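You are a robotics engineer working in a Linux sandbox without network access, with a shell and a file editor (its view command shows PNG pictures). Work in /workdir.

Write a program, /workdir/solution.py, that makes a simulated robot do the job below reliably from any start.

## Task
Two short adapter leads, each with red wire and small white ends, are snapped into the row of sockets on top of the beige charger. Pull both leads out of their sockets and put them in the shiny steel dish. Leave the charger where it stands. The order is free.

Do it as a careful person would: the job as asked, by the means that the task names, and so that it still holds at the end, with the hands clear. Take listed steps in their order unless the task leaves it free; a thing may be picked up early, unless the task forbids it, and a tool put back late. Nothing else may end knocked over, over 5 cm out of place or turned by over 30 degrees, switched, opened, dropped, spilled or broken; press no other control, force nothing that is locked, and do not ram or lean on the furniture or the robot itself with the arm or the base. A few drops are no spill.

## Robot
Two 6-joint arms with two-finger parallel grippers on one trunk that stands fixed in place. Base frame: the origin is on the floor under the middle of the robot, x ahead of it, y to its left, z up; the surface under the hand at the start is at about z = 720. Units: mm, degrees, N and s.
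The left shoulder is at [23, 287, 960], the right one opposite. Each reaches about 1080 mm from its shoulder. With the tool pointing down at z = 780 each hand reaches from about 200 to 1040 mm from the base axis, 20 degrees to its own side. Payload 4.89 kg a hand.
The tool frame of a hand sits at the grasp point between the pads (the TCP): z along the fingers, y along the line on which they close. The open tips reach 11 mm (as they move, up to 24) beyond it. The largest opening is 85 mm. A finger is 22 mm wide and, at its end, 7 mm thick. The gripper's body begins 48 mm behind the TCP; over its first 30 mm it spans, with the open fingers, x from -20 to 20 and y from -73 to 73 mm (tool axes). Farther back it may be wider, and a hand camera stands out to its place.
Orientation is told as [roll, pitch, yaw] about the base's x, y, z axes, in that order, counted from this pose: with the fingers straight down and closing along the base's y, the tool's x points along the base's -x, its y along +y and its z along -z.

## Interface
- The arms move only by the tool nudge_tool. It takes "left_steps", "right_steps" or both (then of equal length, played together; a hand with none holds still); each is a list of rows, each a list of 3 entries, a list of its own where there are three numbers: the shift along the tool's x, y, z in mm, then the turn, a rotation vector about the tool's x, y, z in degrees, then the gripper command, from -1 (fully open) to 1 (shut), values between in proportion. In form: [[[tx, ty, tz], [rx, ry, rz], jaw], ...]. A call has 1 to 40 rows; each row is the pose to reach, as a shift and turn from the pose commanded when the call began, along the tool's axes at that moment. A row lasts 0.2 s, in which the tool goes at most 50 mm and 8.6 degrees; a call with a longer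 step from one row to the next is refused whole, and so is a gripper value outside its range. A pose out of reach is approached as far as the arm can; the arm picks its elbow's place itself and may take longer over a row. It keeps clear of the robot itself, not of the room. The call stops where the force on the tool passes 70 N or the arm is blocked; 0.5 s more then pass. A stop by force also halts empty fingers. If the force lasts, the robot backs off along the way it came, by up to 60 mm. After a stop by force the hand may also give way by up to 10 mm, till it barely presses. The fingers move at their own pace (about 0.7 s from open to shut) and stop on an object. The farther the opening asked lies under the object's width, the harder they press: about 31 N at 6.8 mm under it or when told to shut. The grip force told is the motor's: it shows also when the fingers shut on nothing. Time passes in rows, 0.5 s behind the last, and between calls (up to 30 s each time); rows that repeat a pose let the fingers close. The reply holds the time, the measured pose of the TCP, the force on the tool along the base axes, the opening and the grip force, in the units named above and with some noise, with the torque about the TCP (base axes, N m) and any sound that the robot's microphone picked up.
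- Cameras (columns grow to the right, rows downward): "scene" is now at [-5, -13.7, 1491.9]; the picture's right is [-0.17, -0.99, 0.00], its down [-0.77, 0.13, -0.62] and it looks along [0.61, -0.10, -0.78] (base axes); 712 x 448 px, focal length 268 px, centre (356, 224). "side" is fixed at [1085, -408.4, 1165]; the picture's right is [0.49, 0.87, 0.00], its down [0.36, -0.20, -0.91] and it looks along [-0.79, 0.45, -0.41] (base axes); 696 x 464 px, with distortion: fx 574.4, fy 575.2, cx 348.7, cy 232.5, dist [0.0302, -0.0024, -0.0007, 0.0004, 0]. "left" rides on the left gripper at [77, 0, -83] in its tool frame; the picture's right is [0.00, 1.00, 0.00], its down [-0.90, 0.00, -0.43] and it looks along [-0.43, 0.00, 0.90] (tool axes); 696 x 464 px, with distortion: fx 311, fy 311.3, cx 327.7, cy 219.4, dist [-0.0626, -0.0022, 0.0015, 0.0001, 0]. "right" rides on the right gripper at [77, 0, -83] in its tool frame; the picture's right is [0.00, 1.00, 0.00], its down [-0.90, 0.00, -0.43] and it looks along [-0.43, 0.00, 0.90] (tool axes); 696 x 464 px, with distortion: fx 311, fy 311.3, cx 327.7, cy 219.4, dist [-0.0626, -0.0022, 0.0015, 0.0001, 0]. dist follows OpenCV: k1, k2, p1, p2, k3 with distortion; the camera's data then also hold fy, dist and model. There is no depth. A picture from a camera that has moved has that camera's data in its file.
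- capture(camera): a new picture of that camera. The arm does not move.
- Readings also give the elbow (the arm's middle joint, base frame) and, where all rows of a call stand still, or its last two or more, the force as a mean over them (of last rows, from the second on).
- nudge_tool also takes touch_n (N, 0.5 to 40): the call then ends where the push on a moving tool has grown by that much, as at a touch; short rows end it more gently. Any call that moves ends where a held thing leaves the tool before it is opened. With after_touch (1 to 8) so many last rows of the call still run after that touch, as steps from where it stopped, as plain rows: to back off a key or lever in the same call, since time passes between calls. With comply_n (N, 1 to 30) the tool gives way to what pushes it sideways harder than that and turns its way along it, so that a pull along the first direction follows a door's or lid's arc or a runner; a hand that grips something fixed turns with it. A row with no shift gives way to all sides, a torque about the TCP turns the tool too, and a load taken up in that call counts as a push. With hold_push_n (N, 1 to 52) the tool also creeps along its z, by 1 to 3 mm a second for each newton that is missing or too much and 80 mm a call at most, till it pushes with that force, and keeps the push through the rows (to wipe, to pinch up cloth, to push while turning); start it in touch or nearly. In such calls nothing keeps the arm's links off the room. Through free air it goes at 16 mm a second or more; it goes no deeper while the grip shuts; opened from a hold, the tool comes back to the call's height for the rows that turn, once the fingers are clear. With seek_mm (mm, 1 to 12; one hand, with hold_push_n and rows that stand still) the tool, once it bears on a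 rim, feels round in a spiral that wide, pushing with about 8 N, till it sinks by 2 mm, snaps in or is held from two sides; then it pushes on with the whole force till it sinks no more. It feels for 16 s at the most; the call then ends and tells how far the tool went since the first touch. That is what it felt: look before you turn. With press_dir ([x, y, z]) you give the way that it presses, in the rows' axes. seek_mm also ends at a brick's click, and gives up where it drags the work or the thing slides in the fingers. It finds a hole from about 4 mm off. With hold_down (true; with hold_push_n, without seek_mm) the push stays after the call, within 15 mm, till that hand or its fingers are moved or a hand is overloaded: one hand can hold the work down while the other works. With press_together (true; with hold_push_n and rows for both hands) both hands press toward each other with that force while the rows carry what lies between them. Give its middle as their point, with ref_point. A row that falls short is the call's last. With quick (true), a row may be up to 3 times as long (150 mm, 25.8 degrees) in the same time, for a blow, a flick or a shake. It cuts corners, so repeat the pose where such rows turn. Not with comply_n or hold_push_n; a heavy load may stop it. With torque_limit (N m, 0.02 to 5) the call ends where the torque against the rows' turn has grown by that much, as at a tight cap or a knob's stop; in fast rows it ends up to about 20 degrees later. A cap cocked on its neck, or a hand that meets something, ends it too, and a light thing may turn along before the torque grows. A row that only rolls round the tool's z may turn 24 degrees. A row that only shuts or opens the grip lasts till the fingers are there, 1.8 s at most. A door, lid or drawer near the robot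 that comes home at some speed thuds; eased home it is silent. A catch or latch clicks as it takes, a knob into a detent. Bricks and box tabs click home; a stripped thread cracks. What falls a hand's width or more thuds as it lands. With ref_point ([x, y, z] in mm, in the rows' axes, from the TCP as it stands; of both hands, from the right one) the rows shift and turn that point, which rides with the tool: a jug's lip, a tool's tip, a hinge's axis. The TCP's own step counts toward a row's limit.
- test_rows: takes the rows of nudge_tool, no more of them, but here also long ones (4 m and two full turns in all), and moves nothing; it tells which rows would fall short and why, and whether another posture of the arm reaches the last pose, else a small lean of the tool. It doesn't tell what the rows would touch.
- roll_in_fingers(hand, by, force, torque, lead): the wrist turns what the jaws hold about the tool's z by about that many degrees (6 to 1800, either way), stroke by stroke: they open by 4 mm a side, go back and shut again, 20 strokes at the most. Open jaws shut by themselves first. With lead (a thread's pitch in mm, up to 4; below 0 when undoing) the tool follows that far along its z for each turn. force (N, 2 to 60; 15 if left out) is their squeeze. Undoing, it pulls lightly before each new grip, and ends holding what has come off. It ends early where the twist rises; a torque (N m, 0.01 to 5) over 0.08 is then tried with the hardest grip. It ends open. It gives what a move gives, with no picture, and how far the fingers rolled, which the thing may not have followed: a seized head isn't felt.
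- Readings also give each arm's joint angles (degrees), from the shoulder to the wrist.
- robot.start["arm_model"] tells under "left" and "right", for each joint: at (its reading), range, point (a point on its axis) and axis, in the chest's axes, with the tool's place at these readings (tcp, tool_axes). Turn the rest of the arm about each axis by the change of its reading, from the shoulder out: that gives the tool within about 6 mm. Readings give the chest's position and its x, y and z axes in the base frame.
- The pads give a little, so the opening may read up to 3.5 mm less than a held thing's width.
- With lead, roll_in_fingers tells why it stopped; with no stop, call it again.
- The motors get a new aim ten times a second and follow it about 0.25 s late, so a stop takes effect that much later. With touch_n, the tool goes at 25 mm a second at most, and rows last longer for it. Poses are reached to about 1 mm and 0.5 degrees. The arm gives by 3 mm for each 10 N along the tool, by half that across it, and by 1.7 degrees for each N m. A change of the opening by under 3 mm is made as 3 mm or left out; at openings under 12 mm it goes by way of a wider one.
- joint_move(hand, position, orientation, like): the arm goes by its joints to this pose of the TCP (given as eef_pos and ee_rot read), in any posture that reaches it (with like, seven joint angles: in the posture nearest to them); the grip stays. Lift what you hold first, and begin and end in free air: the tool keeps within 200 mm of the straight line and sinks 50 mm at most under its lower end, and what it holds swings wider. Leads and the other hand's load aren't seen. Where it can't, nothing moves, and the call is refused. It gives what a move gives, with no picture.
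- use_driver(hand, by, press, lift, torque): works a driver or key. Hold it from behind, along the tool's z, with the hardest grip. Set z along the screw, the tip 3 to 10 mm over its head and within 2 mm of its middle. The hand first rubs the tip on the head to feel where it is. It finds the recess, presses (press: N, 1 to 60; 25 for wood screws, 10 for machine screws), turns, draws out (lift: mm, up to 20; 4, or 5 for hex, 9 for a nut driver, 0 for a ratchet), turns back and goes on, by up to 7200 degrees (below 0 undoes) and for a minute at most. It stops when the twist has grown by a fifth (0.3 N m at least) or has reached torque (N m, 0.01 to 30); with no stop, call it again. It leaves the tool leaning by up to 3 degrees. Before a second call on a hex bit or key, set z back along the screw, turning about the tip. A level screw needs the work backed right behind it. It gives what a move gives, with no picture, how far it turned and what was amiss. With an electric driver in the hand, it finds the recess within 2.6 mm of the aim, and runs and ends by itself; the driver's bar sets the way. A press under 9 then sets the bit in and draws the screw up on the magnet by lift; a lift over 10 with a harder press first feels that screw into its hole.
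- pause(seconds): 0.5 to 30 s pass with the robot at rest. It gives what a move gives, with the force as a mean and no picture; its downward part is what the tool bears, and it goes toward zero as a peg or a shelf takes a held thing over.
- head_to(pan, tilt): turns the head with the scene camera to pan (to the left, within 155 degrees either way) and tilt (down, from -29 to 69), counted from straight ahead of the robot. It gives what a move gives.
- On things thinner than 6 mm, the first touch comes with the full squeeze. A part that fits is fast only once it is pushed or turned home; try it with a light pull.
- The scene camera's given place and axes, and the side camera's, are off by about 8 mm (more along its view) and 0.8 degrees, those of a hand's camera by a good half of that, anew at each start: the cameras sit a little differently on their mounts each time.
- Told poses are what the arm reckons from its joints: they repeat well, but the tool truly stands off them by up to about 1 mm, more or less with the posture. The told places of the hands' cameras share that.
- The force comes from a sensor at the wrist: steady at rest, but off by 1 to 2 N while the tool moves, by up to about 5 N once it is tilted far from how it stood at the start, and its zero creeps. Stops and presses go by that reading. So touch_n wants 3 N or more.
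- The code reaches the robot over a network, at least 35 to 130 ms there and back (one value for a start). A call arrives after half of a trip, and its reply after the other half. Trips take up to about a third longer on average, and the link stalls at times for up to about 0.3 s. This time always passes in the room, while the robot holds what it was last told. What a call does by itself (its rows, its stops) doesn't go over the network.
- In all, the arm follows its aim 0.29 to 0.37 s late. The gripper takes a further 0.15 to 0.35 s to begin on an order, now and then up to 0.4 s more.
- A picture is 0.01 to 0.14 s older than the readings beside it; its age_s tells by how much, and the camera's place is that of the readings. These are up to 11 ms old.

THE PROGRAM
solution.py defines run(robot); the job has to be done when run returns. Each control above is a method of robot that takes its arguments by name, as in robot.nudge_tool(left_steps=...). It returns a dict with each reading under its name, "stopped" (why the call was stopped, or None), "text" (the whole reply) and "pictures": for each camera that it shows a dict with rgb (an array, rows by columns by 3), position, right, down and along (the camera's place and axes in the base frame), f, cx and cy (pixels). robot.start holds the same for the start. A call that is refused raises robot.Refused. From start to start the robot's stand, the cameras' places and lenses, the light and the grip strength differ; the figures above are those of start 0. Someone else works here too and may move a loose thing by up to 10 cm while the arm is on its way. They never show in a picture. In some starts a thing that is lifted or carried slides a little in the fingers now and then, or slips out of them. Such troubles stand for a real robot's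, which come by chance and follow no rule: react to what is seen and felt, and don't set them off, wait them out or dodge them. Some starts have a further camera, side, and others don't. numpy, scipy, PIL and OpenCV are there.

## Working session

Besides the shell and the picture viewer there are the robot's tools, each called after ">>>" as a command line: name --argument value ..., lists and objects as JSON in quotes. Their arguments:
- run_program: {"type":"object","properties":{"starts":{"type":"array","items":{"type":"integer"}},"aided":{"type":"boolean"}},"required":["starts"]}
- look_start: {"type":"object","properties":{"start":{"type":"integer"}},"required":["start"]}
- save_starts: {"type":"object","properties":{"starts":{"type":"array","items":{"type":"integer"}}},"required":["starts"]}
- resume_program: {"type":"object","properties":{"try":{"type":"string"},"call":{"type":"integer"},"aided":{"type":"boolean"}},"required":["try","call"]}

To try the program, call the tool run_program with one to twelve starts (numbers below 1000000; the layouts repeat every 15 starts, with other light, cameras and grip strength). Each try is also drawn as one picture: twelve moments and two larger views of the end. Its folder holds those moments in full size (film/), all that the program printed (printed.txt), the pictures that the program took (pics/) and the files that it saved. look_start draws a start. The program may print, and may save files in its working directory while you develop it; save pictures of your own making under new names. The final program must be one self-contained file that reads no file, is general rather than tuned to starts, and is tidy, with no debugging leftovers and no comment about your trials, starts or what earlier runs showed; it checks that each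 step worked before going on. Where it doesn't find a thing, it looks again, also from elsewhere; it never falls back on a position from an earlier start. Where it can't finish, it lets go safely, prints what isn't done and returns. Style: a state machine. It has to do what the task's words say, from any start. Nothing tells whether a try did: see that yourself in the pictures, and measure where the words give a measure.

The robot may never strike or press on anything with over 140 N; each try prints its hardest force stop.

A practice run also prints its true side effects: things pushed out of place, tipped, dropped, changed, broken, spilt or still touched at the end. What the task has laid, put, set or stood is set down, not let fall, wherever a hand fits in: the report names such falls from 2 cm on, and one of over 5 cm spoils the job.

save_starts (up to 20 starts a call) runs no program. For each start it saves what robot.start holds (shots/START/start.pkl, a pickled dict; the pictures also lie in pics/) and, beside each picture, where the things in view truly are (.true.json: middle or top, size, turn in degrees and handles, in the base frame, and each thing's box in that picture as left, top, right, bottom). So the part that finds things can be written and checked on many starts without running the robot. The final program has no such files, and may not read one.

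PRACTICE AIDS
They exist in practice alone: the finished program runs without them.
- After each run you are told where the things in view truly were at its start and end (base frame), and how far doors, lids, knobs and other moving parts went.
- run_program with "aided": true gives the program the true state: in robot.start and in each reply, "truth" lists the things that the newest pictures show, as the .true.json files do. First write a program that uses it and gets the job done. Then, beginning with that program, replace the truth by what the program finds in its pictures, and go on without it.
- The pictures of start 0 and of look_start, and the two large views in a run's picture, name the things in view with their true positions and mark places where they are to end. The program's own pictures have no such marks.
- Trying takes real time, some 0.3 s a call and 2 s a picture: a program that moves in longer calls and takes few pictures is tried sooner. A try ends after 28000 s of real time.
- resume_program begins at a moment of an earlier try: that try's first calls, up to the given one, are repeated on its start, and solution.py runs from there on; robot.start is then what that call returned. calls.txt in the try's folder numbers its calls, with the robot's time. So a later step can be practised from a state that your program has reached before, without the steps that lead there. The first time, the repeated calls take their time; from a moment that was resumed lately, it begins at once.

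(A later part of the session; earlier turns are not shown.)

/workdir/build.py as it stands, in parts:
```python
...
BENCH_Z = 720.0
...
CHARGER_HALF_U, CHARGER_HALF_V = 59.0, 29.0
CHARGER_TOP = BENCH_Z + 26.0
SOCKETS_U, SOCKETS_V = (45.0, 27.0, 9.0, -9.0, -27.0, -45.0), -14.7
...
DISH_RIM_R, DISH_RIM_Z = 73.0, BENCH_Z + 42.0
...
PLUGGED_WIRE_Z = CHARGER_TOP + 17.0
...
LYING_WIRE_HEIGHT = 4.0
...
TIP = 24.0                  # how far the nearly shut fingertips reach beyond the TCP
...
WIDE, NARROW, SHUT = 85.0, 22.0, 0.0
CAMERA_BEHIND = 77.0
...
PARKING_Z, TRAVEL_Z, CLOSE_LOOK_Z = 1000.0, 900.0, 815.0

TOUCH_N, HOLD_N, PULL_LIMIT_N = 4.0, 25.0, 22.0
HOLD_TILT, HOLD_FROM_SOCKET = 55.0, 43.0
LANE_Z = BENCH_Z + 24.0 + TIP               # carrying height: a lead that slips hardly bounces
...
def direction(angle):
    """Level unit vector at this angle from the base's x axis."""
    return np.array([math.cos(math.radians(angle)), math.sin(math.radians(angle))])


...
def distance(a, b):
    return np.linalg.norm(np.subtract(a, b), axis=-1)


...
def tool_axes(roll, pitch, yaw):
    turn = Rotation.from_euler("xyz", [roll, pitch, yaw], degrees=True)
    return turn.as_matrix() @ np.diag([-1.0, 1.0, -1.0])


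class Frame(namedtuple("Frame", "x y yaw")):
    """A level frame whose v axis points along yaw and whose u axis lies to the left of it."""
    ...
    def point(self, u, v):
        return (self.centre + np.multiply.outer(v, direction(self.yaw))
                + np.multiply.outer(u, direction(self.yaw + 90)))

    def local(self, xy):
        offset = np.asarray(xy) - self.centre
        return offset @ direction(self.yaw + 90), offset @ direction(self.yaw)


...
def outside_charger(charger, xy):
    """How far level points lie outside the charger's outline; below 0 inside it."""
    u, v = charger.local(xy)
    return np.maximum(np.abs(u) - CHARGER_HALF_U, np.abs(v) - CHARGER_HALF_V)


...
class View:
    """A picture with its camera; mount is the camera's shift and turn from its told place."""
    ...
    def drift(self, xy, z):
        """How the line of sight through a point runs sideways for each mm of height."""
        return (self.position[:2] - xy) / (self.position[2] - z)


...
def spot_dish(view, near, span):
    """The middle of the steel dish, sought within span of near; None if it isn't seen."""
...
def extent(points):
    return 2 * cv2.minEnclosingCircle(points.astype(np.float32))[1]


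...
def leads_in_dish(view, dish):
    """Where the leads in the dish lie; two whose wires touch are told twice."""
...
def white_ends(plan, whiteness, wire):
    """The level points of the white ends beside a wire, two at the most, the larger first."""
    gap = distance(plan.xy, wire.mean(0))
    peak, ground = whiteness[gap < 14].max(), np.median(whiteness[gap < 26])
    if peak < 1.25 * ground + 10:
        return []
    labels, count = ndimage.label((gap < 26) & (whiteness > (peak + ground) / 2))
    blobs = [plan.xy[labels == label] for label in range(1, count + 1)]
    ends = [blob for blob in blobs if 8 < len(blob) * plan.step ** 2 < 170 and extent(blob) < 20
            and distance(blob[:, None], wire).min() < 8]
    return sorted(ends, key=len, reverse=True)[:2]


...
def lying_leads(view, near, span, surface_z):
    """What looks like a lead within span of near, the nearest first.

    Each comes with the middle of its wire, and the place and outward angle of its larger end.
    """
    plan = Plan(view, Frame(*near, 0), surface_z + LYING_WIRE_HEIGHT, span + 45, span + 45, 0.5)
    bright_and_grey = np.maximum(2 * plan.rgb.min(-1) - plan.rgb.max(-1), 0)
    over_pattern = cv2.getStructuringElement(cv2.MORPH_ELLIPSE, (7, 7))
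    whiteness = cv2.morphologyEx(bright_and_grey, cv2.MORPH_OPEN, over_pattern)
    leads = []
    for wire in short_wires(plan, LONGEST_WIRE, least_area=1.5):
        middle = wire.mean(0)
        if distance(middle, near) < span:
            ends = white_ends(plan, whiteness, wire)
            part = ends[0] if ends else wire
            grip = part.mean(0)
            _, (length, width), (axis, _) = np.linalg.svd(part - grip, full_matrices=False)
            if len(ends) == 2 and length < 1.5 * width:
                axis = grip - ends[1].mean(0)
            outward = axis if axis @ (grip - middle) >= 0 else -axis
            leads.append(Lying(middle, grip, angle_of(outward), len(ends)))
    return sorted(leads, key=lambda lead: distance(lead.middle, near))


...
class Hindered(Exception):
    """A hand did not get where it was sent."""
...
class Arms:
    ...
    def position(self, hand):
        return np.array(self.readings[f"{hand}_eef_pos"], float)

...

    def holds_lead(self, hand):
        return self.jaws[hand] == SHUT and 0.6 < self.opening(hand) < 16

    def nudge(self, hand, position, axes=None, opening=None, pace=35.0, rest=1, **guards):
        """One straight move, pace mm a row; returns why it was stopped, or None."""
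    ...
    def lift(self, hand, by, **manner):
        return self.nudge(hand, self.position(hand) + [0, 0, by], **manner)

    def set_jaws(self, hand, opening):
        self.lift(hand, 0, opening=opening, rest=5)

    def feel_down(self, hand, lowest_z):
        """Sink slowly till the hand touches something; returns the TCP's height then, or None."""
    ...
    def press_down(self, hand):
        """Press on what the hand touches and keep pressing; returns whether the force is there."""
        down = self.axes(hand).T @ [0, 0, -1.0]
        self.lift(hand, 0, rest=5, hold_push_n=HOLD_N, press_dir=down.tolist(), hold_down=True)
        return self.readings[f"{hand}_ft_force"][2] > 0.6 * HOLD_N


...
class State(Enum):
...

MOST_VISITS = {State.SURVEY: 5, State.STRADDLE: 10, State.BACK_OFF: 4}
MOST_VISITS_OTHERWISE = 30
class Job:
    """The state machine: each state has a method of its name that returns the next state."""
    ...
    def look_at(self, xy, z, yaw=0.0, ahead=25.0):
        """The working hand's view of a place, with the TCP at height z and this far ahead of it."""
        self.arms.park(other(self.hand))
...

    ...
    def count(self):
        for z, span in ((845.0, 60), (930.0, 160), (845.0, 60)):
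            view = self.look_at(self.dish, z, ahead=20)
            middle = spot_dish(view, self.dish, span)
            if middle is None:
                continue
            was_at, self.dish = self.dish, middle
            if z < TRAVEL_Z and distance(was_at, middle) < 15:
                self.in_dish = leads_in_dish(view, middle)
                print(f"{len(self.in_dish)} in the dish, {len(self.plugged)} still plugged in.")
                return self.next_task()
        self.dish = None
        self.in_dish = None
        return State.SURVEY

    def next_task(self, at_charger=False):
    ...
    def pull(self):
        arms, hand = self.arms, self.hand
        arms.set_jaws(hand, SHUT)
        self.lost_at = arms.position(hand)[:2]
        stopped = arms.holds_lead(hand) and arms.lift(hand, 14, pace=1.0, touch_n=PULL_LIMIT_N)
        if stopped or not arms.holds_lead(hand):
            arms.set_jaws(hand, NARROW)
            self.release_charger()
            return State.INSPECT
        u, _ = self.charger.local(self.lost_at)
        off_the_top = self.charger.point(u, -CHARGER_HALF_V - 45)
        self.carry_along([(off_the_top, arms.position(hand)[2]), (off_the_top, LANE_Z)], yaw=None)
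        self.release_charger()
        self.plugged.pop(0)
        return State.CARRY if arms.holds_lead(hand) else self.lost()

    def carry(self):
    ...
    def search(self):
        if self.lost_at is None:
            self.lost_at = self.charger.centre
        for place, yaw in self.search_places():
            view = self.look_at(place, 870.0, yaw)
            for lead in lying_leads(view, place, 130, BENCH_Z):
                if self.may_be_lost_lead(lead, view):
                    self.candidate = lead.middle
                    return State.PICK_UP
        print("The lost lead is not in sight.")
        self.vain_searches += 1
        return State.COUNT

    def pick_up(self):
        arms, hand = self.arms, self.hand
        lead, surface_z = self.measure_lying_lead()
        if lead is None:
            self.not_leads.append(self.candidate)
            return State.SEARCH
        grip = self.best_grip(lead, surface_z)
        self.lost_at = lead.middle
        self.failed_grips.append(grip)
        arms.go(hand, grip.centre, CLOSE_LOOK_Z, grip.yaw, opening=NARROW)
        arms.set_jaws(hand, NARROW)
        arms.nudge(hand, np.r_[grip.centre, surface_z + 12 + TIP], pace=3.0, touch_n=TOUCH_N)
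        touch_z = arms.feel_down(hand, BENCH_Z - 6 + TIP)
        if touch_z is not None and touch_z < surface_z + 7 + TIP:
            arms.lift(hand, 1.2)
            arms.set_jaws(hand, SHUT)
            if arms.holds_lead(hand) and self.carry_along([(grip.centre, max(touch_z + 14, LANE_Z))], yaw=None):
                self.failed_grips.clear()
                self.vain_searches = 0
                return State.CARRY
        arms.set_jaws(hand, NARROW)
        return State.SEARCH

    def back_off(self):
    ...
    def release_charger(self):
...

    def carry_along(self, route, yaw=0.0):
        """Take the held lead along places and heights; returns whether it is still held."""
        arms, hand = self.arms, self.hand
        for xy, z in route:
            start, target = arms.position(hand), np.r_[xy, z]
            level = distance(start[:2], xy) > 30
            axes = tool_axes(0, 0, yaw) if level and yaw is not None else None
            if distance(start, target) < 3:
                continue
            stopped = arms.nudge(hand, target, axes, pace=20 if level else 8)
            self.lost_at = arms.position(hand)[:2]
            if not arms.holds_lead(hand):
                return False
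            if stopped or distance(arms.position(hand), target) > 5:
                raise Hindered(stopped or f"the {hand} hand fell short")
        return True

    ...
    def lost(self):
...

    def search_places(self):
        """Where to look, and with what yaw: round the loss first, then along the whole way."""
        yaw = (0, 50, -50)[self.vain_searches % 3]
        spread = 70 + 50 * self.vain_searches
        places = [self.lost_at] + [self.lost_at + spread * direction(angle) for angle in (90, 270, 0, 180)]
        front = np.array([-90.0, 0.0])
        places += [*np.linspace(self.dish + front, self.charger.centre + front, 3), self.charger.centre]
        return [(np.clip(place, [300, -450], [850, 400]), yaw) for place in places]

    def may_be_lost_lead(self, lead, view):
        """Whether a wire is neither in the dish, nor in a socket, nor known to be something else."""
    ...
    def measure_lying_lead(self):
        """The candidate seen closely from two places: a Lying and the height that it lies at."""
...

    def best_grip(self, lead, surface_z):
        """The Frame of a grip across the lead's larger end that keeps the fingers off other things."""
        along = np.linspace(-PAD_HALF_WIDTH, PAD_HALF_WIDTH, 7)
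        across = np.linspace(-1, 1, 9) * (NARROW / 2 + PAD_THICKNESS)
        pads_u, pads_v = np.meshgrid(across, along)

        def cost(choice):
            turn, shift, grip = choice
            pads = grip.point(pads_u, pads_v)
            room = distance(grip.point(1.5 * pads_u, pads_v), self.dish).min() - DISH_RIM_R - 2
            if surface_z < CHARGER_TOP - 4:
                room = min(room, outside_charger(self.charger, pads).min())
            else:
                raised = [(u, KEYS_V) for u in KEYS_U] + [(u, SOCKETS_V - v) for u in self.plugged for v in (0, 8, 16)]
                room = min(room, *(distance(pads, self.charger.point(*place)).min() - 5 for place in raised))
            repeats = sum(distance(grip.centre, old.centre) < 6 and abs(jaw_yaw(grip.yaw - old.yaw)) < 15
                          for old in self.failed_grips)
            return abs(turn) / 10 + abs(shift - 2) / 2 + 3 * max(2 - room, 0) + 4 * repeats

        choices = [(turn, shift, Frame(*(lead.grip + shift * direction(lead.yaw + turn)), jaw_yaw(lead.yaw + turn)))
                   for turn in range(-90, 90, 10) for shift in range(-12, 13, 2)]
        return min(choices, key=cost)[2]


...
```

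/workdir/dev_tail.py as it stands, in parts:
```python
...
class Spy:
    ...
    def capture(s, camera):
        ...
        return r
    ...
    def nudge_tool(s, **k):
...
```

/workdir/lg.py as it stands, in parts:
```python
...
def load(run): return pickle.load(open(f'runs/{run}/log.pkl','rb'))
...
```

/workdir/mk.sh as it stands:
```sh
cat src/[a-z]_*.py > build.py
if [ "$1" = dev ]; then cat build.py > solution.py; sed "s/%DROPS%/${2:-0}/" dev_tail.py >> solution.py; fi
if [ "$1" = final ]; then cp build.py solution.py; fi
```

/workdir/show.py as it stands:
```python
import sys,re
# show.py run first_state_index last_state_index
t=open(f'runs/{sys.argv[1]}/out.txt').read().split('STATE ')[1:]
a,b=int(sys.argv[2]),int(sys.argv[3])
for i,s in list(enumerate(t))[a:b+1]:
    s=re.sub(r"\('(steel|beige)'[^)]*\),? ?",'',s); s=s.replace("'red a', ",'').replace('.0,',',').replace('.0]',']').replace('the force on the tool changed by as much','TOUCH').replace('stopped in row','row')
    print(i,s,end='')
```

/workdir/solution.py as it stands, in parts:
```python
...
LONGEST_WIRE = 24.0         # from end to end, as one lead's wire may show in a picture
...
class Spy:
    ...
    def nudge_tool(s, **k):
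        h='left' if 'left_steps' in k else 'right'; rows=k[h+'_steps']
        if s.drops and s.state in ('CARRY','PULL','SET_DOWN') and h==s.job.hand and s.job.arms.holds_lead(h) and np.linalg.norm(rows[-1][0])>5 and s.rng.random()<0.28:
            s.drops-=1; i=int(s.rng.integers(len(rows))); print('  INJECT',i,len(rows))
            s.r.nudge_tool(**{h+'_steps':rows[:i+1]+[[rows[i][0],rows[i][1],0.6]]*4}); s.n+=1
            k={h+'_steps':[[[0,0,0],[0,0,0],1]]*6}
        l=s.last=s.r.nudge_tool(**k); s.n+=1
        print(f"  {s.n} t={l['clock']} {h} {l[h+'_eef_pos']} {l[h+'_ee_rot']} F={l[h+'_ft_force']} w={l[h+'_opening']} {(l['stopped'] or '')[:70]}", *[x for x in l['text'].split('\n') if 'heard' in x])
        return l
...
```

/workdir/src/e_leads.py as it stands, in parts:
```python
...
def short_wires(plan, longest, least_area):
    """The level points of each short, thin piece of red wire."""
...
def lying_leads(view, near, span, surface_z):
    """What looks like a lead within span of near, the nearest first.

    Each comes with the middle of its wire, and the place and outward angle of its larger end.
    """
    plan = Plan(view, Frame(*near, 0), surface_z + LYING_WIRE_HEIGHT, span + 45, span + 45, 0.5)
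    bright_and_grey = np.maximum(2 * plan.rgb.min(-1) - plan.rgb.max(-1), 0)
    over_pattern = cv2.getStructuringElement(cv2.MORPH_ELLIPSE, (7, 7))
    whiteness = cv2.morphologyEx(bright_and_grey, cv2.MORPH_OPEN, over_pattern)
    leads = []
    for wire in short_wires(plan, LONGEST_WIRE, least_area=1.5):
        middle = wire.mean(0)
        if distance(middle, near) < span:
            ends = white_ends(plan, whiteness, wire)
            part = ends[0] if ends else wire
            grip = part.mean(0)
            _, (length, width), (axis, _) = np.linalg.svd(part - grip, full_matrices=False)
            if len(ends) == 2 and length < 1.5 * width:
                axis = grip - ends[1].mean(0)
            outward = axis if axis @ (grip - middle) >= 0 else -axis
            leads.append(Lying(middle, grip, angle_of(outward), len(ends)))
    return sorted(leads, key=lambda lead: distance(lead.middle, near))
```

View /workdir/v/t9.png

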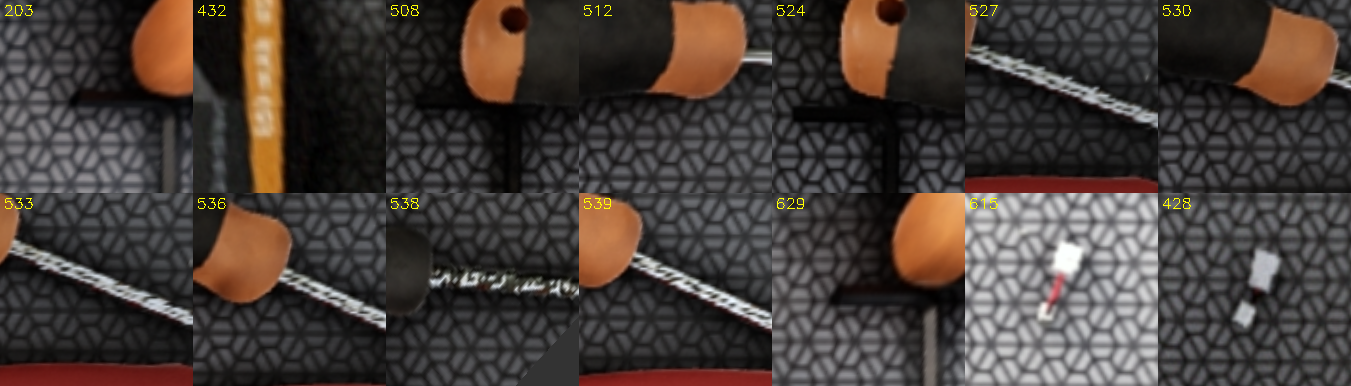

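```bash
cd /workdir && python - <<'EOF'
import re
def sub(path, old, new):
    s=open(path).read(); assert s.count(old)==1,(path,old[:60],s.count(old)); open(path,'w').write(s.replace(old,new))
e='src/e_leads.py'
sub(e,'''    ends = [blob for blob in blobs if 8 < len(blob) * plan.step ** 2 < 170 and extent(blob) < 20
            and distance(blob[:, None], wire).min() < 8]
    return sorted(ends, key=len, reverse=True)[:2]
''','''    blobs = [blob for blob in sorted(blobs, key=len, reverse=True)
             if 10 < len(blob) * plan.step ** 2 < 170 and extent(blob) < 20
             and distance(blob[:, None], wire).min() < 8]
    if not blobs or len(blobs[0]) * plan.step ** 2 < 28:
        return []
    return blobs[:1] + [blob for blob in blobs if 15 < distance(blob.mean(0), blobs[0].mean(0)) < 27][:1]
''')
sub(e,'''    """What looks like a lead within span of near, the nearest first.
''','''    """What looks like a lead within span of near, the likeliest first.
''')
sub(e,'''key=lambda lead: distance(lead.middle, near))''','''key=lambda lead: (-lead.ends_seen, distance(lead.middle, near)))''')

a='src/a_head.py'
sub(a,'''TOUCH_N, HOLD_N, PULL_LIMIT_N = 4.0, 25.0, 22.0
''','''TOUCH_N, SNAG_N, HOLD_N, PULL_LIMIT_N = 4.0, 7.0, 25.0, 22.0
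PULL_RISE = 14.0
''')

f='src/f_arms.py'
sub(f,'''    def holds_lead(self, hand):''','''    def force(self, hand):
        return np.array(self.readings[f"{hand}_ft_force"], float)

    def holds_lead(self, hand):''')
sub(f,'''        return self.readings[f"{hand}_ft_force"][2] > 0.6 * HOLD_N''','''        return self.force(hand)[2] > 0.6 * HOLD_N''')

g='src/g_job.py'
sub(g,'''MOST_VISITS = {State.SURVEY: 5, State.STRADDLE: 10, State.BACK_OFF: 4}''',
'''MOST_VISITS = {State.SURVEY: 5, State.STRADDLE: 10, State.PICK_UP: 20, State.BACK_OFF: 5}''')
sub(g,'''        for z, span in ((845.0, 60), (930.0, 160), (845.0, 60)):
            view = self.look_at(self.dish, z, ahead=20)
            middle = spot_dish(view, self.dish, span)
            if middle is None:
                continue
            was_at, self.dish = self.dish, middle
            if z < TRAVEL_Z and distance(was_at, middle) < 15:
                self.in_dish = leads_in_dish(view, middle)
                print(f"{len(self.in_dish)} in the dish, {len(self.plugged)} still plugged in.")
                return self.next_task()
        self.dish = None
        self.in_dish = None
        return State.SURVEY
''','''        close = True
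        for _ in range(4):
            z, span = (845.0, 60) if close else (930.0, 160)
            view = self.look_at(self.dish, z, self.search_yaw(), ahead=20)
            middle = spot_dish(view, self.dish, span)
            if middle is not None:
                was_at, self.dish = self.dish, middle
                if close and distance(was_at, middle) < 15:
                    self.in_dish = leads_in_dish(view, middle)
                    print(f"{len(self.in_dish)} in the dish, {len(self.plugged)} still plugged in.")
                    return self.next_task()
            elif not close:
                break
            close = middle is not None
        self.dish = self.in_dish = None
        return State.SURVEY
''')
sub(g,'''        self.lost_at = arms.position(hand)[:2]
        stopped = arms.holds_lead(hand) and arms.lift(hand, 14, pace=1.0, touch_n=PULL_LIMIT_N)
        if stopped or not arms.holds_lead(hand):
            arms.set_jaws(hand, NARROW)
            self.release_charger()
            return State.INSPECT
        u, _ = self.charger.local(self.lost_at)
        off_the_top = self.charger.point(u, -CHARGER_HALF_V - 45)
        self.carry_along([(off_the_top, arms.position(hand)[2]), (off_the_top, LANE_Z)], yaw=None)
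        self.release_charger()
        self.plugged.pop(0)
        return State.CARRY if arms.holds_lead(hand) else self.lost()
''','''        start = arms.position(hand)
        raised = start + [0, 0, PULL_RISE]
        off_the_top = self.charger.point(self.charger.local(start[:2])[0], -CHARGER_HALF_V - 45)
        for target, pace, limit in ((raised, 1.0, PULL_LIMIT_N), (np.r_[off_the_top, raised[2]], 5.0, SNAG_N)):
            self.lost_at = arms.position(hand)[:2]
            if (not arms.holds_lead(hand) or arms.nudge(hand, target, pace=pace, touch_n=limit)
                    or not arms.holds_lead(hand) or distance(arms.position(hand), target) > 3):
                print("The lead did not come away in the fingers.")
                arms.set_jaws(hand, NARROW)
                self.release_charger()
                return State.INSPECT
        self.carry_along([(off_the_top, LANE_Z)])
        self.release_charger()
        self.plugged.pop(0)
        return State.CARRY if arms.holds_lead(hand) else self.lost()
''')
sub(g,'''        for place, yaw in self.search_places():
            view = self.look_at(place, 870.0, yaw)
            for lead in lying_leads(view, place, 130, BENCH_Z):
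                if self.may_be_lost_lead(lead, view):
                    self.candidate = lead.middle
                    return State.PICK_UP
        print("The lost lead is not in sight.")
        self.vain_searches += 1
''','''        for place in self.search_places():
            view = self.look_at(place, 870.0, self.search_yaw())
            lead, _ = self.loose_lead(view, place, 130, least_ends=1)
            if lead is not None:
                self.candidate = lead.middle
                return State.PICK_UP
        print("The lost lead is not in sight.")
        self.vain_searches += 1
        self.not_leads.clear()
''')
sub(g,'''        lead, surface_z = self.measure_lying_lead()
        if lead is None:
            self.not_leads.append(self.candidate)
            return State.SEARCH
''','''        for yaw, ahead in ((0, CAMERA_BEHIND - 12), (50, 40), (-50, 40)):
            view = self.look_at(self.candidate, CLOSE_LOOK_Z + 10, yaw, ahead)
            lead, surface_z = self.loose_lead(view, self.candidate, 40, least_ends=2)
            if lead is not None:
                break
        else:
            self.not_leads.append(self.candidate)
            return State.SEARCH
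''')
sub(g,'''        arms.nudge(hand, np.r_[grip.centre, surface_z + 12 + TIP], pace=3.0, touch_n=TOUCH_N)
        touch_z = arms.feel_down(hand, BENCH_Z - 6 + TIP)
        if touch_z is not None and touch_z < surface_z + 7 + TIP:
            arms.lift(hand, 1.2)
''','''        touched = arms.nudge(hand, np.r_[grip.centre, surface_z + 12 + TIP], pace=3.0, touch_n=TOUCH_N)
        touch_z = arms.position(hand)[2] if touched else arms.feel_down(hand, BENCH_Z - 6 + TIP)
        if touch_z is not None and touch_z < CHARGER_TOP + 4 + TIP:
            arms.lift(hand, 1.2)
''')
sub(g,'''            if arms.holds_lead(hand) and self.carry_along([(grip.centre, max(touch_z + 14, LANE_Z))], yaw=None):
                self.failed_grips.clear()
                self.vain_searches = 0
                return State.CARRY
        arms.set_jaws(hand, NARROW)
        return State.SEARCH
''','''            if arms.holds_lead(hand) and self.carry_along([(grip.centre, max(touch_z + 14, LANE_Z))]):
                self.failed_grips.clear()
                self.vain_searches = 0
                return State.CARRY
        arms.set_jaws(hand, NARROW)
        return State.INSPECT
''')
sub(g,'''    def carry_along(self, route, yaw=0.0):''','''    def carry_along(self, route):''')
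sub(g,'''            axes = tool_axes(0, 0, yaw) if level and yaw is not None else None
            if distance(start, target) < 3:
                continue
            stopped = arms.nudge(hand, target, axes, pace=20 if level else 8)
''','''            if distance(start, target) < 3:
                continue
            stopped = arms.nudge(hand, target, tool_axes(0, 0, 0) if level else None, pace=20 if level else 8)
''')
sub(g,'''            if stopped or distance(arms.position(hand), target) > 5:
                raise Hindered(stopped or f"the {hand} hand fell short")
''','''            if stopped or distance(arms.position(hand), target) > 5 or np.linalg.norm(arms.force(hand)) > SNAG_N:
                raise Hindered(stopped or f"the {hand} hand met something")
''')
s=open(g).read()
i=s.index('    def search_places(self):'); j=s.index('    def best_grip(')
s=s[:i]+'''    def search_yaw(self):
        """Each further search looks from another side."""
        return (0, 50, -50)[self.vain_searches % 3]

    def search_places(self):
        """Where to look: round the loss first, then along the whole way."""
        spread = 70 + 50 * self.vain_searches
        places = [self.lost_at] + [self.lost_at + spread * direction(angle) for angle in (180, 90, 270, 0)]
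        front = np.array([-90.0, 0.0])
        places += [*np.linspace(self.dish + front, self.charger.centre + front, 3), self.charger.centre]
        return np.clip(places, [270, -450], [850, 400])

    def loose_lead(self, view, near, span, least_ends):
        """A lead that is neither in the dish nor in a socket, and the height it lies at; else two Nones."""
        def line_of_sight(lead, surface_z, z):
            lead_z = surface_z + LYING_WIRE_HEIGHT
            return lead.middle + view.drift(lead.middle, lead_z) * (z - lead_z)

        sockets = [self.charger.point(u, SOCKETS_V - 4) for u in self.plugged]
        for surface_z in (CHARGER_TOP, BENCH_Z):
            for lead in lying_leads(view, near, span, surface_z):
                beside_charger = outside_charger(self.charger, lead.middle)
                may_be_half_hidden = beside_charger < 20 or distance(lead.middle, self.dish) < DISH_RIM_R + 20
                if surface_z == CHARGER_TOP:    # white ends hardly show on beige
                    likely = beside_charger < 0
                else:
                    likely = lead.ends_seen >= (1 if may_be_half_hidden else least_ends)
                if (likely and distance(line_of_sight(lead, surface_z, DISH_RIM_Z), self.dish) > DISH_RIM_R
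                        and all(distance(line_of_sight(lead, surface_z, PLUGGED_WIRE_Z), place) > 8 for place in sockets)
                        and all(distance(lead.middle, place) > 12 for place in self.not_leads)):
                    return lead, surface_z
        return None, None

'''+s[j:]
open(g,'w').write(s)
EOF
sh mk.sh; cat > t12.py <<'EOF'
import pickle,numpy as np,cv2,time
from build import *
from collections import Counter
data=pickle.load(open('v/all.pkl','rb'))
FP,TP=pickle.load(open('v/cases.pkl','rb'))
for S in (FP[:12],TP):
    print(Counter(max([l.ends_seen for l in lying_leads(View(data[i]['pic'],data[i]['mount']),np.array(xy,float),20,720)],default=-1) for i,xy in S))
# anything red on the charger's top that is no lead?
n=0;bad=[]
class R: start={'left_opening':85,'right_opening':85}
for i,d in list(enumerate(data))[::3]:
    ch=[t for t in d['truth'] if 'beige' in t['name']]; dish=[t for t in d['truth'] if 'steel' in t['name']]
    if not ch or not dish or d['mount'] is None: continue
    v=View(d['pic'],d['mount'])
    if distance(v.position[:2],ch[0]['centre'][:2])>200 or not 870<v.position[2]<960: continue
    j=Job(R); j.charger=Frame(*ch[0]['centre'][:2],ch[0]['yaw']+90); j.dish=np.array(dish[0]['centre'][:2])
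    T=[t for t in d['truth'] if 'adapter' in t['name']]
    j.plugged=[min(SOCKETS_U,key=lambda u:abs(u-j.charger.local(t['centre'][:2])[0])) for t in T if t['centre'][2]>750 and outside_charger(j.charger,t['centre'][:2])<5]
    t0=time.time(); l,z=j.loose_lead(v,j.charger.centre,130,1); n+=1
    if l is not None and not any(distance(l.middle,t['centre'][:2])<15 and t['centre'][2]<730 for t in T): bad.append((i,d['tag'],np.round(j.charger.local(l.middle)).tolist(),z,l.ends_seen,j.plugged))
print(n,time.time()-t0,bad)
EOF
python t12.py
```

```text
Counter({0: 5, 1: 4, -1: 2, 2: 1})
Counter({2: 56, 1: 1})
98 0.5035357475280762 [(39, 'carry', [51.0, -23.0], 720.0, 1, [-9.0]), (54, 'carry', [-12.0, -18.0], 720.0, 1, []), (69, 'carry', [49.0, -25.0], 720.0, 1, [-9.0]), (81, 'carry', [49.0, -22.0], 720.0, 1, [-9.0]), (156, 'carry', [-6.0, -20.0], 720.0, 1, []), (240, 'pulled', [44.0, 9.0], 746.0, 1, [-9.0, 45.0]), (255, 'pulled', [5.0, 24.0], 746.0, 0, [-9.0]), (270, 'pulled', [31.0, 8.0], 746.0, 0, [-9.0, 45.0]), (285, 'carry', [7.0, -15.0], 720.0, 1, [-9.0])]
```

```bash
cd /workdir && python - <<'EOF'
def sub(path, old, new):
    s=open(path).read(); assert s.count(old)==1,(path,old[:60],s.count(old)); open(path,'w').write(s.replace(old,new))
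e='src/e_leads.py'
sub(e,'''    leads = []
    for wire in short_wires(plan, LONGEST_WIRE, least_area=1.5):
        middle = wire.mean(0)
        if distance(middle, near) < span:
''','''    red_or_orange = plan.xy[plan.rgb[..., 0] > 1.3 * plan.rgb[..., 1] + 8]
    leads = []
    for wire in short_wires(plan, LONGEST_WIRE, least_area=1.5):
        middle = wire.mean(0)
        part_of_larger_thing = (distance(red_or_orange, middle) < 26).sum() * plan.step ** 2 > 200
        if distance(middle, near) < span and not part_of_larger_thing:
''')
EOF
sh mk.sh; python t12.py | cut -c1-200; sh mk.sh dev 5; sed -i "s/s.state in ('CARRY','PULL','SET_DOWN')/s.state in ('CARRY','PULL','SET_DOWN')/" solution.py
```

```text
Counter({-1: 8, 1: 2, 2: 1, 0: 1})
Counter({2: 56, 1: 1})
98 0.5583152770996094 [(39, 'carry', [51.0, -23.0], 720.0, 1, [-9.0]), (54, 'carry', [-12.0, -18.0], 720.0, 1, []), (69, 'carry', [49.0, -25.0], 720.0, 1, [-9.0]), (81, 'carry', [49.0, -22.0], 720.0, 
```

>>> run_program --starts '[0,10,11]' --aided true

```text
start 0: the program ran to its end; ended at 405 s after 208 calls; force stops 0; side effects: red adapter lead was let fall 4 cm into its place; picture: runs/014_start0/film.png
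truly, at the start (base frame, mm): red adapter lead middle [396.0, 39.0, 758.0], turned -90.0 degrees; steel parts dish middle [555.0, -235.0, 741.0], turned -90.0 degrees; red adapter lead middle [396.0, 97.0, 756.0], turned -90.0 degrees; grey wash bowl middle [713.0, -285.0, 747.0], turned -90.0 degrees; purple flight battery middle [551.0, 132.0, 733.0], turned -4.0 degrees; orange flight battery middle [551.0, 198.0, 733.0], turned 1.0 degrees; six-port charger charge key middle [435.0, 92.0, 746.0], slid to -0.0 (shut 0.0, open 2.0); six-port charger store key middle [435.0, 72.0, 746.0], slid to -0.0 (shut 0.0, open 2.0); purple battery lead middle [631.0, 133.0, 728.0]; green flight battery middle [551.0, 262.0, 733.0], turned -2.0 degrees; orange battery lead middle [631.0, 206.0, 728.0]; six-port charger port two middle [405.0, 77.0, 746.0], slid to -0.0 (shut 0.0, open 0.0); six-port charger port three middle [405.0, 59.0, 746.0], slid to -0.0 (shut 0.0, open 0.0); green battery lead middle [624.0, 266.0, 728.0]; beige six-port charger middle [420.0, 50.0, 733.0], turned -90.0 degrees; six-port charger port five middle [405.0, 23.0, 746.0], slid to -0.0 (shut 0.0, open 0.0)
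truly, at the end (base frame, mm): red adapter lead middle [526.0, -211.0, 738.0], turned 24.0 degrees; steel parts dish middle [555.0, -235.0, 741.0], turned -90.0 degrees; red adapter lead middle [574.0, -254.0, 737.0], turned 58.0 degrees; pliers middle [517.0, -532.0, 728.0], turned -85.0 degrees; lid middle [535.0, 680.0, 930.0], turned -90.0 degrees; sponge middle [535.0, 450.0, 736.0]; mug middle [535.0, 560.0, 767.0], turned 30.0 degrees; blue flight battery middle [551.0, 328.0, 733.0], turned 3.0 degrees; cross screwdriver middle [605.0, -480.0, 735.0], turned -92.0 degrees; hex key middle [550.0, -380.0, 722.0], turned 0.0 degrees; green flight battery middle [551.0, 262.0, 733.0], turned -2.0 degrees; water bottle middle [535.0, 680.0, 826.0], turned -90.0 degrees; nut driver middle [650.0, -485.0, 735.0], turned -87.0 degrees; battery box catch middle [727.0, -515.0, 799.0], turned to 0.0 degrees (shut 0.0, open 90.0); blue battery lead middle [623.0, 338.0, 728.0]; power supply plug middle [662.0, 391.0, 724.0], turned -164.0 degrees
truly, parts that move: six-port charger charge key slides from 0 (shut) to 2 (open) mm: -0 at the start, -0 to -0 on the way, -0 at the end; six-port charger store key slides from 0 (shut) to 2 (open) mm: -0 at the start, -0 to -0 on the way, -0 at the end; six-port charger port two slides from 0 (shut) to 0 (open) mm: -0 at the start, -0 to -0 on the way, -0 at the end; six-port charger port three slides from 0 (shut) to 0 (open) mm: -0 at the start, -0 to -0 on the way, -0 at the end; six-port charger port five slides from 0 (shut) to 0 (open) mm: -0 at the start, -0 to -0 on the way, -0 at the end; six-port charger port six slides from 0 (shut) to 0 (open) mm: -0 at the start, -0 to -0 on the way, -0 at the end; six-port charger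 power inlet slides from 0 (shut) to 0 (open) mm: -0 at the start, -0 to -0 on the way, -0 at the end; kitchen scale tare button slides from 0 (shut) to 2 (open) mm: -0 at the start, -0 to -0 on the way, -0 at the end
SURV INSP COUN INSP STRA HOLD PULL INSP SEAR PICK CARR SEAR PICK CARR SET_ COUN INSP STRA HOLD PULL INSP STRA HOLD PULL CARR SEAR PICK CARR SEAR PICK INSP SEAR PICK CARR SET_ COUN BACK 405.3
Both leads lie in the steel dish.

start 10: the program ran to its end; ended at 425 s after 222 calls; force stops 0; side effects: none; picture: runs/014_start10/film.png
truly, at the start (base frame, mm): red adapter lead middle [446.0, 89.0, 758.0], turned -90.0 degrees; steel parts dish middle [605.0, -185.0, 741.0], turned -90.0 degrees; red adapter lead middle [446.0, 147.0, 756.0], turned -90.0 degrees; orange battery lead middle [681.0, 256.0, 728.0]; orange flight battery middle [601.0, 248.0, 733.0], turned 1.0 degrees; purple battery lead middle [681.0, 183.0, 728.0]; green battery lead middle [674.0, 316.0, 728.0]; purple flight battery middle [601.0, 182.0, 733.0], turned -4.0 degrees; green flight battery middle [601.0, 312.0, 733.0], turned -2.0 degrees; hex key middle [600.0, -330.0, 722.0], turned 0.0 degrees; orange battery plug middle [744.0, 251.0, 724.0], turned -102.0 degrees; green battery plug middle [737.0, 308.0, 724.0], turned -105.0 degrees; purple battery plug middle [743.0, 172.0, 724.0], turned -107.0 degrees; kitchen scale tare button middle [581.0, -51.0, 739.0], slid to -0.0 (shut 0.0, open 2.0); blue flight battery middle [601.0, 378.0, 733.0], turned 3.0 degrees; blue battery lead middle [673.0, 388.0, 728.0]
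truly, at the end (base frame, mm): red adapter lead middle [625.0, -200.0, 737.0], turned -147.0 degrees; steel parts dish middle [605.0, -185.0, 741.0], turned -90.0 degrees; red adapter lead middle [580.0, -143.0, 737.0], turned -144.0 degrees; pliers middle [567.0, -482.0, 728.0], turned -85.0 degrees; sponge middle [585.0, 500.0, 736.0]; blue flight battery middle [601.0, 378.0, 733.0], turned 3.0 degrees; mug middle [585.0, 610.0, 767.0], turned 30.0 degrees; green flight battery middle [601.0, 312.0, 733.0], turned -2.0 degrees; lid middle [585.0, 730.0, 930.0], turned -90.0 degrees; cross screwdriver middle [655.0, -430.0, 735.0], turned -92.0 degrees; orange flight battery middle [601.0, 248.0, 733.0], turned 1.0 degrees; hex key middle [600.0, -330.0, 722.0], turned 0.0 degrees; blue battery lead middle [673.0, 388.0, 728.0]; nut driver middle [700.0, -435.0, 735.0], turned -87.0 degrees; green battery lead middle [674.0, 316.0, 728.0]; battery box catch middle [777.0, -465.0, 799.0], turned to 0.0 degrees (shut 0.0, open 90.0)
truly, parts that move: kitchen scale tare button slides from 0 (shut) to 2 (open) mm: -0 at the start, -0 to -0 on the way, -0 at the end; six-port charger store key slides from 0 (shut) to 2 (open) mm: -0 at the start, -0 to -0 on the way, -0 at the end; six-port charger port three slides from 0 (shut) to 0 (open) mm: -0 at the start, -0 to -0 on the way, -0 at the end; six-port charger charge key slides from 0 (shut) to 2 (open) mm: -0 at the start, -0 to -0 on the way, -0 at the end; six-port charger port two slides from 0 (shut) to 0 (open) mm: -0 at the start, -0 to -0 on the way, -0 at the end; six-port charger port five slides from 0 (shut) to 0 (open) mm: -0 at the start, -0 to -0 on the way, -0 at the end; six-port charger port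 six slides from 0 (shut) to 0 (open) mm: -0 at the start, -0 to -0 on the way, -0 at the end; six-port charger power inlet slides from 0 (shut) to 0 (open) mm: -0 at the start, -0 to -0 on the way, -0 at the end
SURV INSP COUN INSP STRA HOLD PULL CARR SET_ COUN INSP STRA HOLD PULL INSP SEAR PICK CARR SEAR PICK CARR SEAR PICK CARR SEAR PICK INSP SEAR PICK INSP SEAR PICK INSP SEAR PICK CARR SET_ COUN BACK 425.2
Both leads lie in the steel dish.

start 11: the program ran to its end; ended at 448 s after 232 calls; force stops 0; side effects: none; picture: runs/014_start11/film.png
truly, at the start (base frame, mm): red adapter lead middle [446.0, 139.0, 758.0], turned -90.0 degrees; steel parts dish middle [605.0, -135.0, 741.0], turned -90.0 degrees; red adapter lead middle [446.0, 197.0, 756.0], turned -90.0 degrees; kitchen scale tare button middle [581.0, -1.0, 739.0], slid to -0.0 (shut 0.0, open 2.0); green flight battery middle [601.0, 362.0, 733.0], turned -2.0 degrees; green battery lead middle [674.0, 366.0, 728.0]; orange battery lead middle [681.0, 306.0, 728.0]; orange flight battery middle [601.0, 298.0, 733.0], turned 1.0 degrees; blue flight battery middle [601.0, 428.0, 733.0], turned 3.0 degrees; blue battery lead middle [673.0, 438.0, 728.0]; green battery plug middle [737.0, 358.0, 724.0], turned -105.0 degrees; blue battery plug middle [737.0, 436.0, 724.0], turned -100.0 degrees; orange battery plug middle [744.0, 301.0, 724.0], turned -102.0 degrees; purple flight battery middle [601.0, 232.0, 733.0], turned -4.0 degrees; purple battery lead middle [681.0, 233.0, 728.0]; power supply plug middle [713.0, 491.0, 724.0], turned -164.0 degrees
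truly, at the end (base frame, mm): red adapter lead middle [623.0, -149.0, 737.0], turned -148.0 degrees; steel parts dish middle [605.0, -135.0, 741.0], turned -90.0 degrees; red adapter lead middle [599.0, -120.0, 738.0], turned 169.0 degrees; pliers middle [567.0, -432.0, 728.0], turned -85.0 degrees; blue flight battery middle [601.0, 428.0, 733.0], turned 3.0 degrees; green flight battery middle [601.0, 362.0, 733.0], turned -2.0 degrees; sponge middle [585.0, 550.0, 736.0]; orange flight battery middle [601.0, 298.0, 733.0], turned 1.0 degrees; mug middle [585.0, 660.0, 767.0], turned 30.0 degrees; blue battery lead middle [673.0, 438.0, 728.0]; purple flight battery middle [601.0, 232.0, 733.0], turned -4.0 degrees; blue lens cloth middle [558.0, -852.0, 881.0], its own corners [[457.0, -772.0, 882.0], [476.0, -948.0, 881.0], [653.0, -930.0, 882.0], [634.0, -754.0, 881.0]], 100% lying open; cross screwdriver middle [655.0, -380.0, 735.0], turned -92.0 degrees; green battery lead middle [674.0, 366.0, 728.0]; nut driver middle [700.0, -385.0, 735.0], turned -87.0 degrees; beige six-port charger middle [470.0, 150.0, 733.0], turned -90.0 degrees
truly, parts that move: kitchen scale tare button slides from 0 (shut) to 2 (open) mm: -0 at the start, -0 to -0 on the way, -0 at the end; six-port charger store key slides from 0 (shut) to 2 (open) mm: -0 at the start, -0 to -0 on the way, -0 at the end; six-port charger charge key slides from 0 (shut) to 2 (open) mm: -0 at the start, -0 to -0 on the way, -0 at the end; six-port charger port three slides from 0 (shut) to 0 (open) mm: -0 at the start, -0 to -0 on the way, -0 at the end; six-port charger port two slides from 0 (shut) to 0 (open) mm: -0 at the start, -0 to -0 on the way, -0 at the end; six-port charger port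 five slides from 0 (shut) to 0 (open) mm: -0 at the start, -0 to -0 on the way, -0 at the end; six-port charger port six slides from 0 (shut) to 0 (open) mm: -0 at the start, -0 to -0 on the way, -0 at the end; six-port charger power inlet slides from 0 (shut) to 0 (open) mm: -0 at the start, -0 to -0 on the way, -0 at the end
SURV INSP COUN INSP STRA HOLD PULL INSP SEAR PICK CARR SEAR PICK CARR SEAR PICK CARR SEAR PICK CARR SET_ COUN INSP STRA HOLD PULL CARR SEAR PICK CARR SEAR PICK INSP SEAR PICK CARR SEAR PICK CARR SET_ COUN BACK 447.5
Both leads lie in the steel dish.
```

```bash
cd /workdir && cat > picks.py <<'EOF'
import sys,re
for run in sys.argv[1:]:
    t=open(f'runs/{run}/out.txt').read().split('STATE ')[1:]
    for i,s in enumerate(t):
        if not s.startswith('PICK_UP'): continue
        L=s.strip().split('\n'); cap=[l for l in L if 'CAP' in l]
        leads=re.findall(r"\('red a', \[([^\]]*)\], ([-\d.]+), (\d+)\)",cap[-1]); 
        lo=[l for l in leads if float(l[0].split(',')[2])<732]
        mv=[re.match(r"\s+(\d+) t=\S+ \w+ \[([^\]]*)\] \[([^\]]*)\] F=\[[^\]]*\] w=(\S+) (.*)",l) for l in L]; mv=[m for m in mv if m]
        k=[j for j,m in enumerate(mv) if 'force' in m[5]]
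        print(run[4:],i,'cap',cap[-1].split()[1],len(cap),lo,'| touch',(mv[k[0]][2],mv[k[0]][3].split(',')[2]) if k else None,[m[4] for m in mv[k[0]+2:]] if k else '', t[i+1].split()[0])
EOF
python picks.py 014_start0 014_start10 014_start11 | sed "s/'//g; s/\.0,/,/g"
```

```text
start0 9 cap 53 1 [(317, 105, 723, -6, 84)] | touch (306.6, 106.7, 744,  27.4) [4.8] CARRY
start0 12 cap 69 1 [(346, 41, 723, 43, 84)] | touch (337.6, 35.2, 743.8,  77.0) [4.8] CARRY
start0 26 cap 155 1 [(262, -33, 724, 127, 88)] | touch (265.1, -22.3, 743.7,  -68.2) [4.8] CARRY
start0 29 cap 170 1 [(358, -174, 724, 143, 88)] | touch (358.4, -162.8, 743.7,  -58.3) [4.8, 0.0] INSPECT
start0 32 cap 188 1 [(353, -162, 724, 92, 88)] | touch (361.3, -154.7, 743.7,  76.0) [4.8] CARRY
start10 16 cap 100 1 [(321, 82, 724, -91, 39)] | touch (307.6, 82.1, 744.2,  4.6) [6.8] CARRY
start10 19 cap 116 1 [(466, -119, 724, -108, 88)] | touch (454.6, -121.6, 744.3,  60.0) [4.8] CARRY
start10 22 cap 132 1 [(482, -183, 723, -174, 86)] | touch (471.3, -185, 744.2,  -30.9) [4.8] CARRY
start10 25 cap 148 1 [(509, -169, 723, 166, 86)] | touch (498.1, -167.2, 744.2,  -50.8) [4.8, 0.0] INSPECT
start10 28 cap 166 1 [(509, -167, 723, 162, 86)] | touch (498.5, -164.2, 749.7,  -72.5) [0.0] INSPECT
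start10 31 cap 183 1 [(510, -167, 723, 162, 86)] | touch (496.5, -161.1, 744.1,  -54.0) [0.0] INSPECT
start10 34 cap 200 1 [(450, -198, 723, 163, 86)] | touch (438.3, -196.2, 744,  -48.0) [4.8] CARRY
start11 9 cap 51 1 [(376, 236, 723, 67, 84)] | touch (373.5, 228.1, 744.2,  -85.5) [4.8] CARRY
start11 12 cap 68 1 [(390, 100, 723, 134, 84)] | touch (399.1, 92.9, 744.2,  -11.1) [4.8] CARRY
start11 15 cap 84 1 [(421, 19, 723, 142, 84)] | touch (429.5, 13.9, 744.1,  -7.4) [4.8] CARRY
start11 18 cap 100 1 [(470, -122, 724, 118, 88)] | touch (480.2, -125.1, 744.3,  -52.6) [4.8] CARRY
start11 28 cap 162 1 [(433, -53, 724, -129, 88)] | touch (422, -50.5, 744.1,  34.2) [4.8] CARRY
start11 31 cap 177 1 [(469, -130, 723, -128, 86)] | touch (462.7, -138.4, 744,  19.8) [4.8, 0.0] INSPECT
start11 34 cap 195 1 [(456, -122, 723, -94, 86)] | touch (456.9, -131.4, 744.1,  56.4) [4.8] CARRY
start11 37 cap 210 1 [(443, -118, 723, -75, 86)] | touch (447.3, -126.8, 744.2,  71.8) [4.8] CARRY
```

```bash
cd /workdir && python show.py 014_start10 31 31 | cut -c1-130; sed -n 183,191p runs/014_start10/calls.txt | cut -c1-110; cat > solution.py <<'EOF'
def run(robot):
    def tell(tag):
        r=robot.capture(camera='right')
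        print(tag,r['right_eef_pos'],[(t['centre'],t['yaw']) for t in r['truth'] if 'adapter' in t['name']])
    tell('now')
    for i in range(4):
        robot.nudge_tool(right_steps=[[[0,0,15],[0,0,0],0.48]]*3); tell('down')
EOF
```

```text
31 PICK_UP right charger [469.6, 99.8, -0.2] dish [ 604. -183.] plugged [] cand [ 509.85113582 -174.32186753]
  182 t=350.6 right [575.4, -174.4, 825.2] [-0.1, -0.1, 0.1] F=[-0.3, -0.1, 0.2] w=85.1 
  CAP 183 right [([510, -167, 723], 162, 86), ([580, -143, 737], -144, 84), ]
  184 t=353.3 right [496.3, -161.7, 815] [0.2, 0, -54] F=[0.3, 0, -0.3] w=22.4 
  185 t=355.2 right [496.4, -161.8, 815] [0.2, 0, -54] F=[0.1, 0.1, -0.3] w=22.4 
  186 t=360.1 right [496.2, -161.1, 755.5] [0.2, 0, -54] F=[-0.2, 0.1, 0.5] w=22.4 
  187 t=363.8 right [496.5, -161.1, 744.1] [0.2, 0, -54] F=[0.2, 0.3, 0.4] w=22.4 row 16 (right hand): the force on the tool chang
  188 t=364.9 right [495.4, -161.2, 745] [0.2, 0, -54] F=[-0.2, 0.1, -0.3] w=22.4 
  189 t=367.2 right [495.4, -161.2, 745.1] [0.2, 0, -54] F=[-0.4, -0.2, -0.1] w=0.0 
  190 t=369.5 right [495.7, -161.2, 745.1] [0.2, 0, -54] F=[0.1, 0.4, -0.1] w=22.0 
183 350.6 s capture
184 353.3 s nudge_tool
185 355.2 s nudge_tool
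186 360.1 s nudge_tool
187 363.8 s nudge_tool
188 364.9 s nudge_tool
189 367.2 s nudge_tool
190 369.5 s nudge_tool
191 371.3 s nudge_tool
```

>>> resume_program --try "014_start10" --call 185 --aided true

```text
start 10: the program crashed; ended at 355 s after 1 calls; force stops 0; side effects: none; picture: runs/015_start10/film.png
truly, at the start (base frame, mm): red adapter lead middle [446.0, 89.0, 758.0], turned -90.0 degrees; steel parts dish middle [605.0, -185.0, 741.0], turned -90.0 degrees; red adapter lead middle [446.0, 147.0, 756.0], turned -90.0 degrees; orange battery lead middle [681.0, 256.0, 728.0]; orange flight battery middle [601.0, 248.0, 733.0], turned 1.0 degrees; purple battery lead middle [681.0, 183.0, 728.0]; green battery lead middle [674.0, 316.0, 728.0]; purple flight battery middle [601.0, 182.0, 733.0], turned -4.0 degrees; green flight battery middle [601.0, 312.0, 733.0], turned -2.0 degrees; hex key middle [600.0, -330.0, 722.0], turned 0.0 degrees; orange battery plug middle [744.0, 251.0, 724.0], turned -102.0 degrees; green battery plug middle [737.0, 308.0, 724.0], turned -105.0 degrees; purple battery plug middle [743.0, 172.0, 724.0], turned -107.0 degrees; kitchen scale tare button middle [581.0, -51.0, 739.0], slid to -0.0 (shut 0.0, open 2.0); blue flight battery middle [601.0, 378.0, 733.0], turned 3.0 degrees; blue battery lead middle [673.0, 388.0, 728.0]
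truly, at the end (base frame, mm): red adapter lead middle [510.0, -167.0, 723.0], turned 162.0 degrees; steel parts dish middle [605.0, -185.0, 741.0], turned -90.0 degrees; red adapter lead middle [580.0, -143.0, 737.0], turned -144.0 degrees; kitchen scale tare button middle [581.0, -51.0, 739.0], slid to -0.0 (shut 0.0, open 2.0); six-port charger power inlet middle [470.0, 42.0, 732.0], slid to -0.0 (shut 0.0, open 0.0); hex key middle [600.0, -330.0, 722.0], turned 0.0 degrees; six-port charger port six middle [455.0, 55.0, 746.0], slid to -0.0 (shut 0.0, open 0.0); six-port charger port five middle [455.0, 73.0, 746.0], slid to -0.0 (shut 0.0, open 0.0); kitchen scale middle [670.0, 0.0, 729.0], turned -93.0 degrees; beige six-port charger middle [470.0, 100.0, 733.0], turned -90.0 degrees; six-port charger port three middle [455.0, 109.0, 746.0], slid to -0.0 (shut 0.0, open 0.0); grey wash bowl middle [763.0, -235.0, 747.0], turned -90.0 degrees; six-port charger store key middle [485.0, 122.0, 746.0], slid to -0.0 (shut 0.0, open 2.0); six-port charger port two middle [455.0, 127.0, 746.0], slid to -0.0 (shut 0.0, open 0.0); six-port charger charge key middle [485.0, 142.0, 746.0], slid to -0.0 (shut 0.0, open 2.0); cross screwdriver middle [655.0, -430.0, 735.0], turned -92.0 degrees
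truly, parts that move: kitchen scale tare button slides from 0 (shut) to 2 (open) mm: -0 at the start, -0 to -0 on the way, -0 at the end; six-port charger store key slides from 0 (shut) to 2 (open) mm: -0 at the start, -0 to -0 on the way, -0 at the end; six-port charger port three slides from 0 (shut) to 0 (open) mm: -0 at the start, -0 to -0 on the way, -0 at the end; six-port charger charge key slides from 0 (shut) to 2 (open) mm: -0 at the start, -0 to -0 on the way, -0 at the end; six-port charger port two slides from 0 (shut) to 0 (open) mm: -0 at the start, -0 to -0 on the way, -0 at the end; six-port charger port five slides from 0 (shut) to 0 (open) mm: -0 at the start, -0 to -0 on the way, -0 at the end; six-port charger port six slides from 0 (shut) to 0 (open) mm: -0 at the start, -0 to -0 on the way, -0 at the end; six-port charger power inlet slides from 0 (shut) to 0 (open) mm: -0 at the start, -0 to -0 on the way, -0 at the end
Traceback (most recent call last):
  File "solution.py", line 5, in run
    tell('now')
    ~~~~^^^^^^^
  File "solution.py", line 4, in tell
    print(tag,r['right_eef_pos'],[(t['centre'],t['yaw']) for t in r['truth'] if 'adapter' in t['name']])
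              ~^^^^^^^^^^^^^^^^^
KeyError: 'right_eef_pos'
```

```bash
cd /workdir && cat > solution.py <<'EOF'
def run(robot):
    def tell(tag):
        r=robot.capture(camera='right')
        print(tag,[(t['centre'],t['yaw']) for t in r['truth'] if 'adapter' in t['name']])
    tell('now')
    for w in (17,12,0):
        r=robot.nudge_tool(right_steps=[[[0,0,0],[0,0,0],1-2*w/85]]*4); tell((w,r['right_opening'],r['right_ft_force']))
EOF
```

```text
(no output)
```

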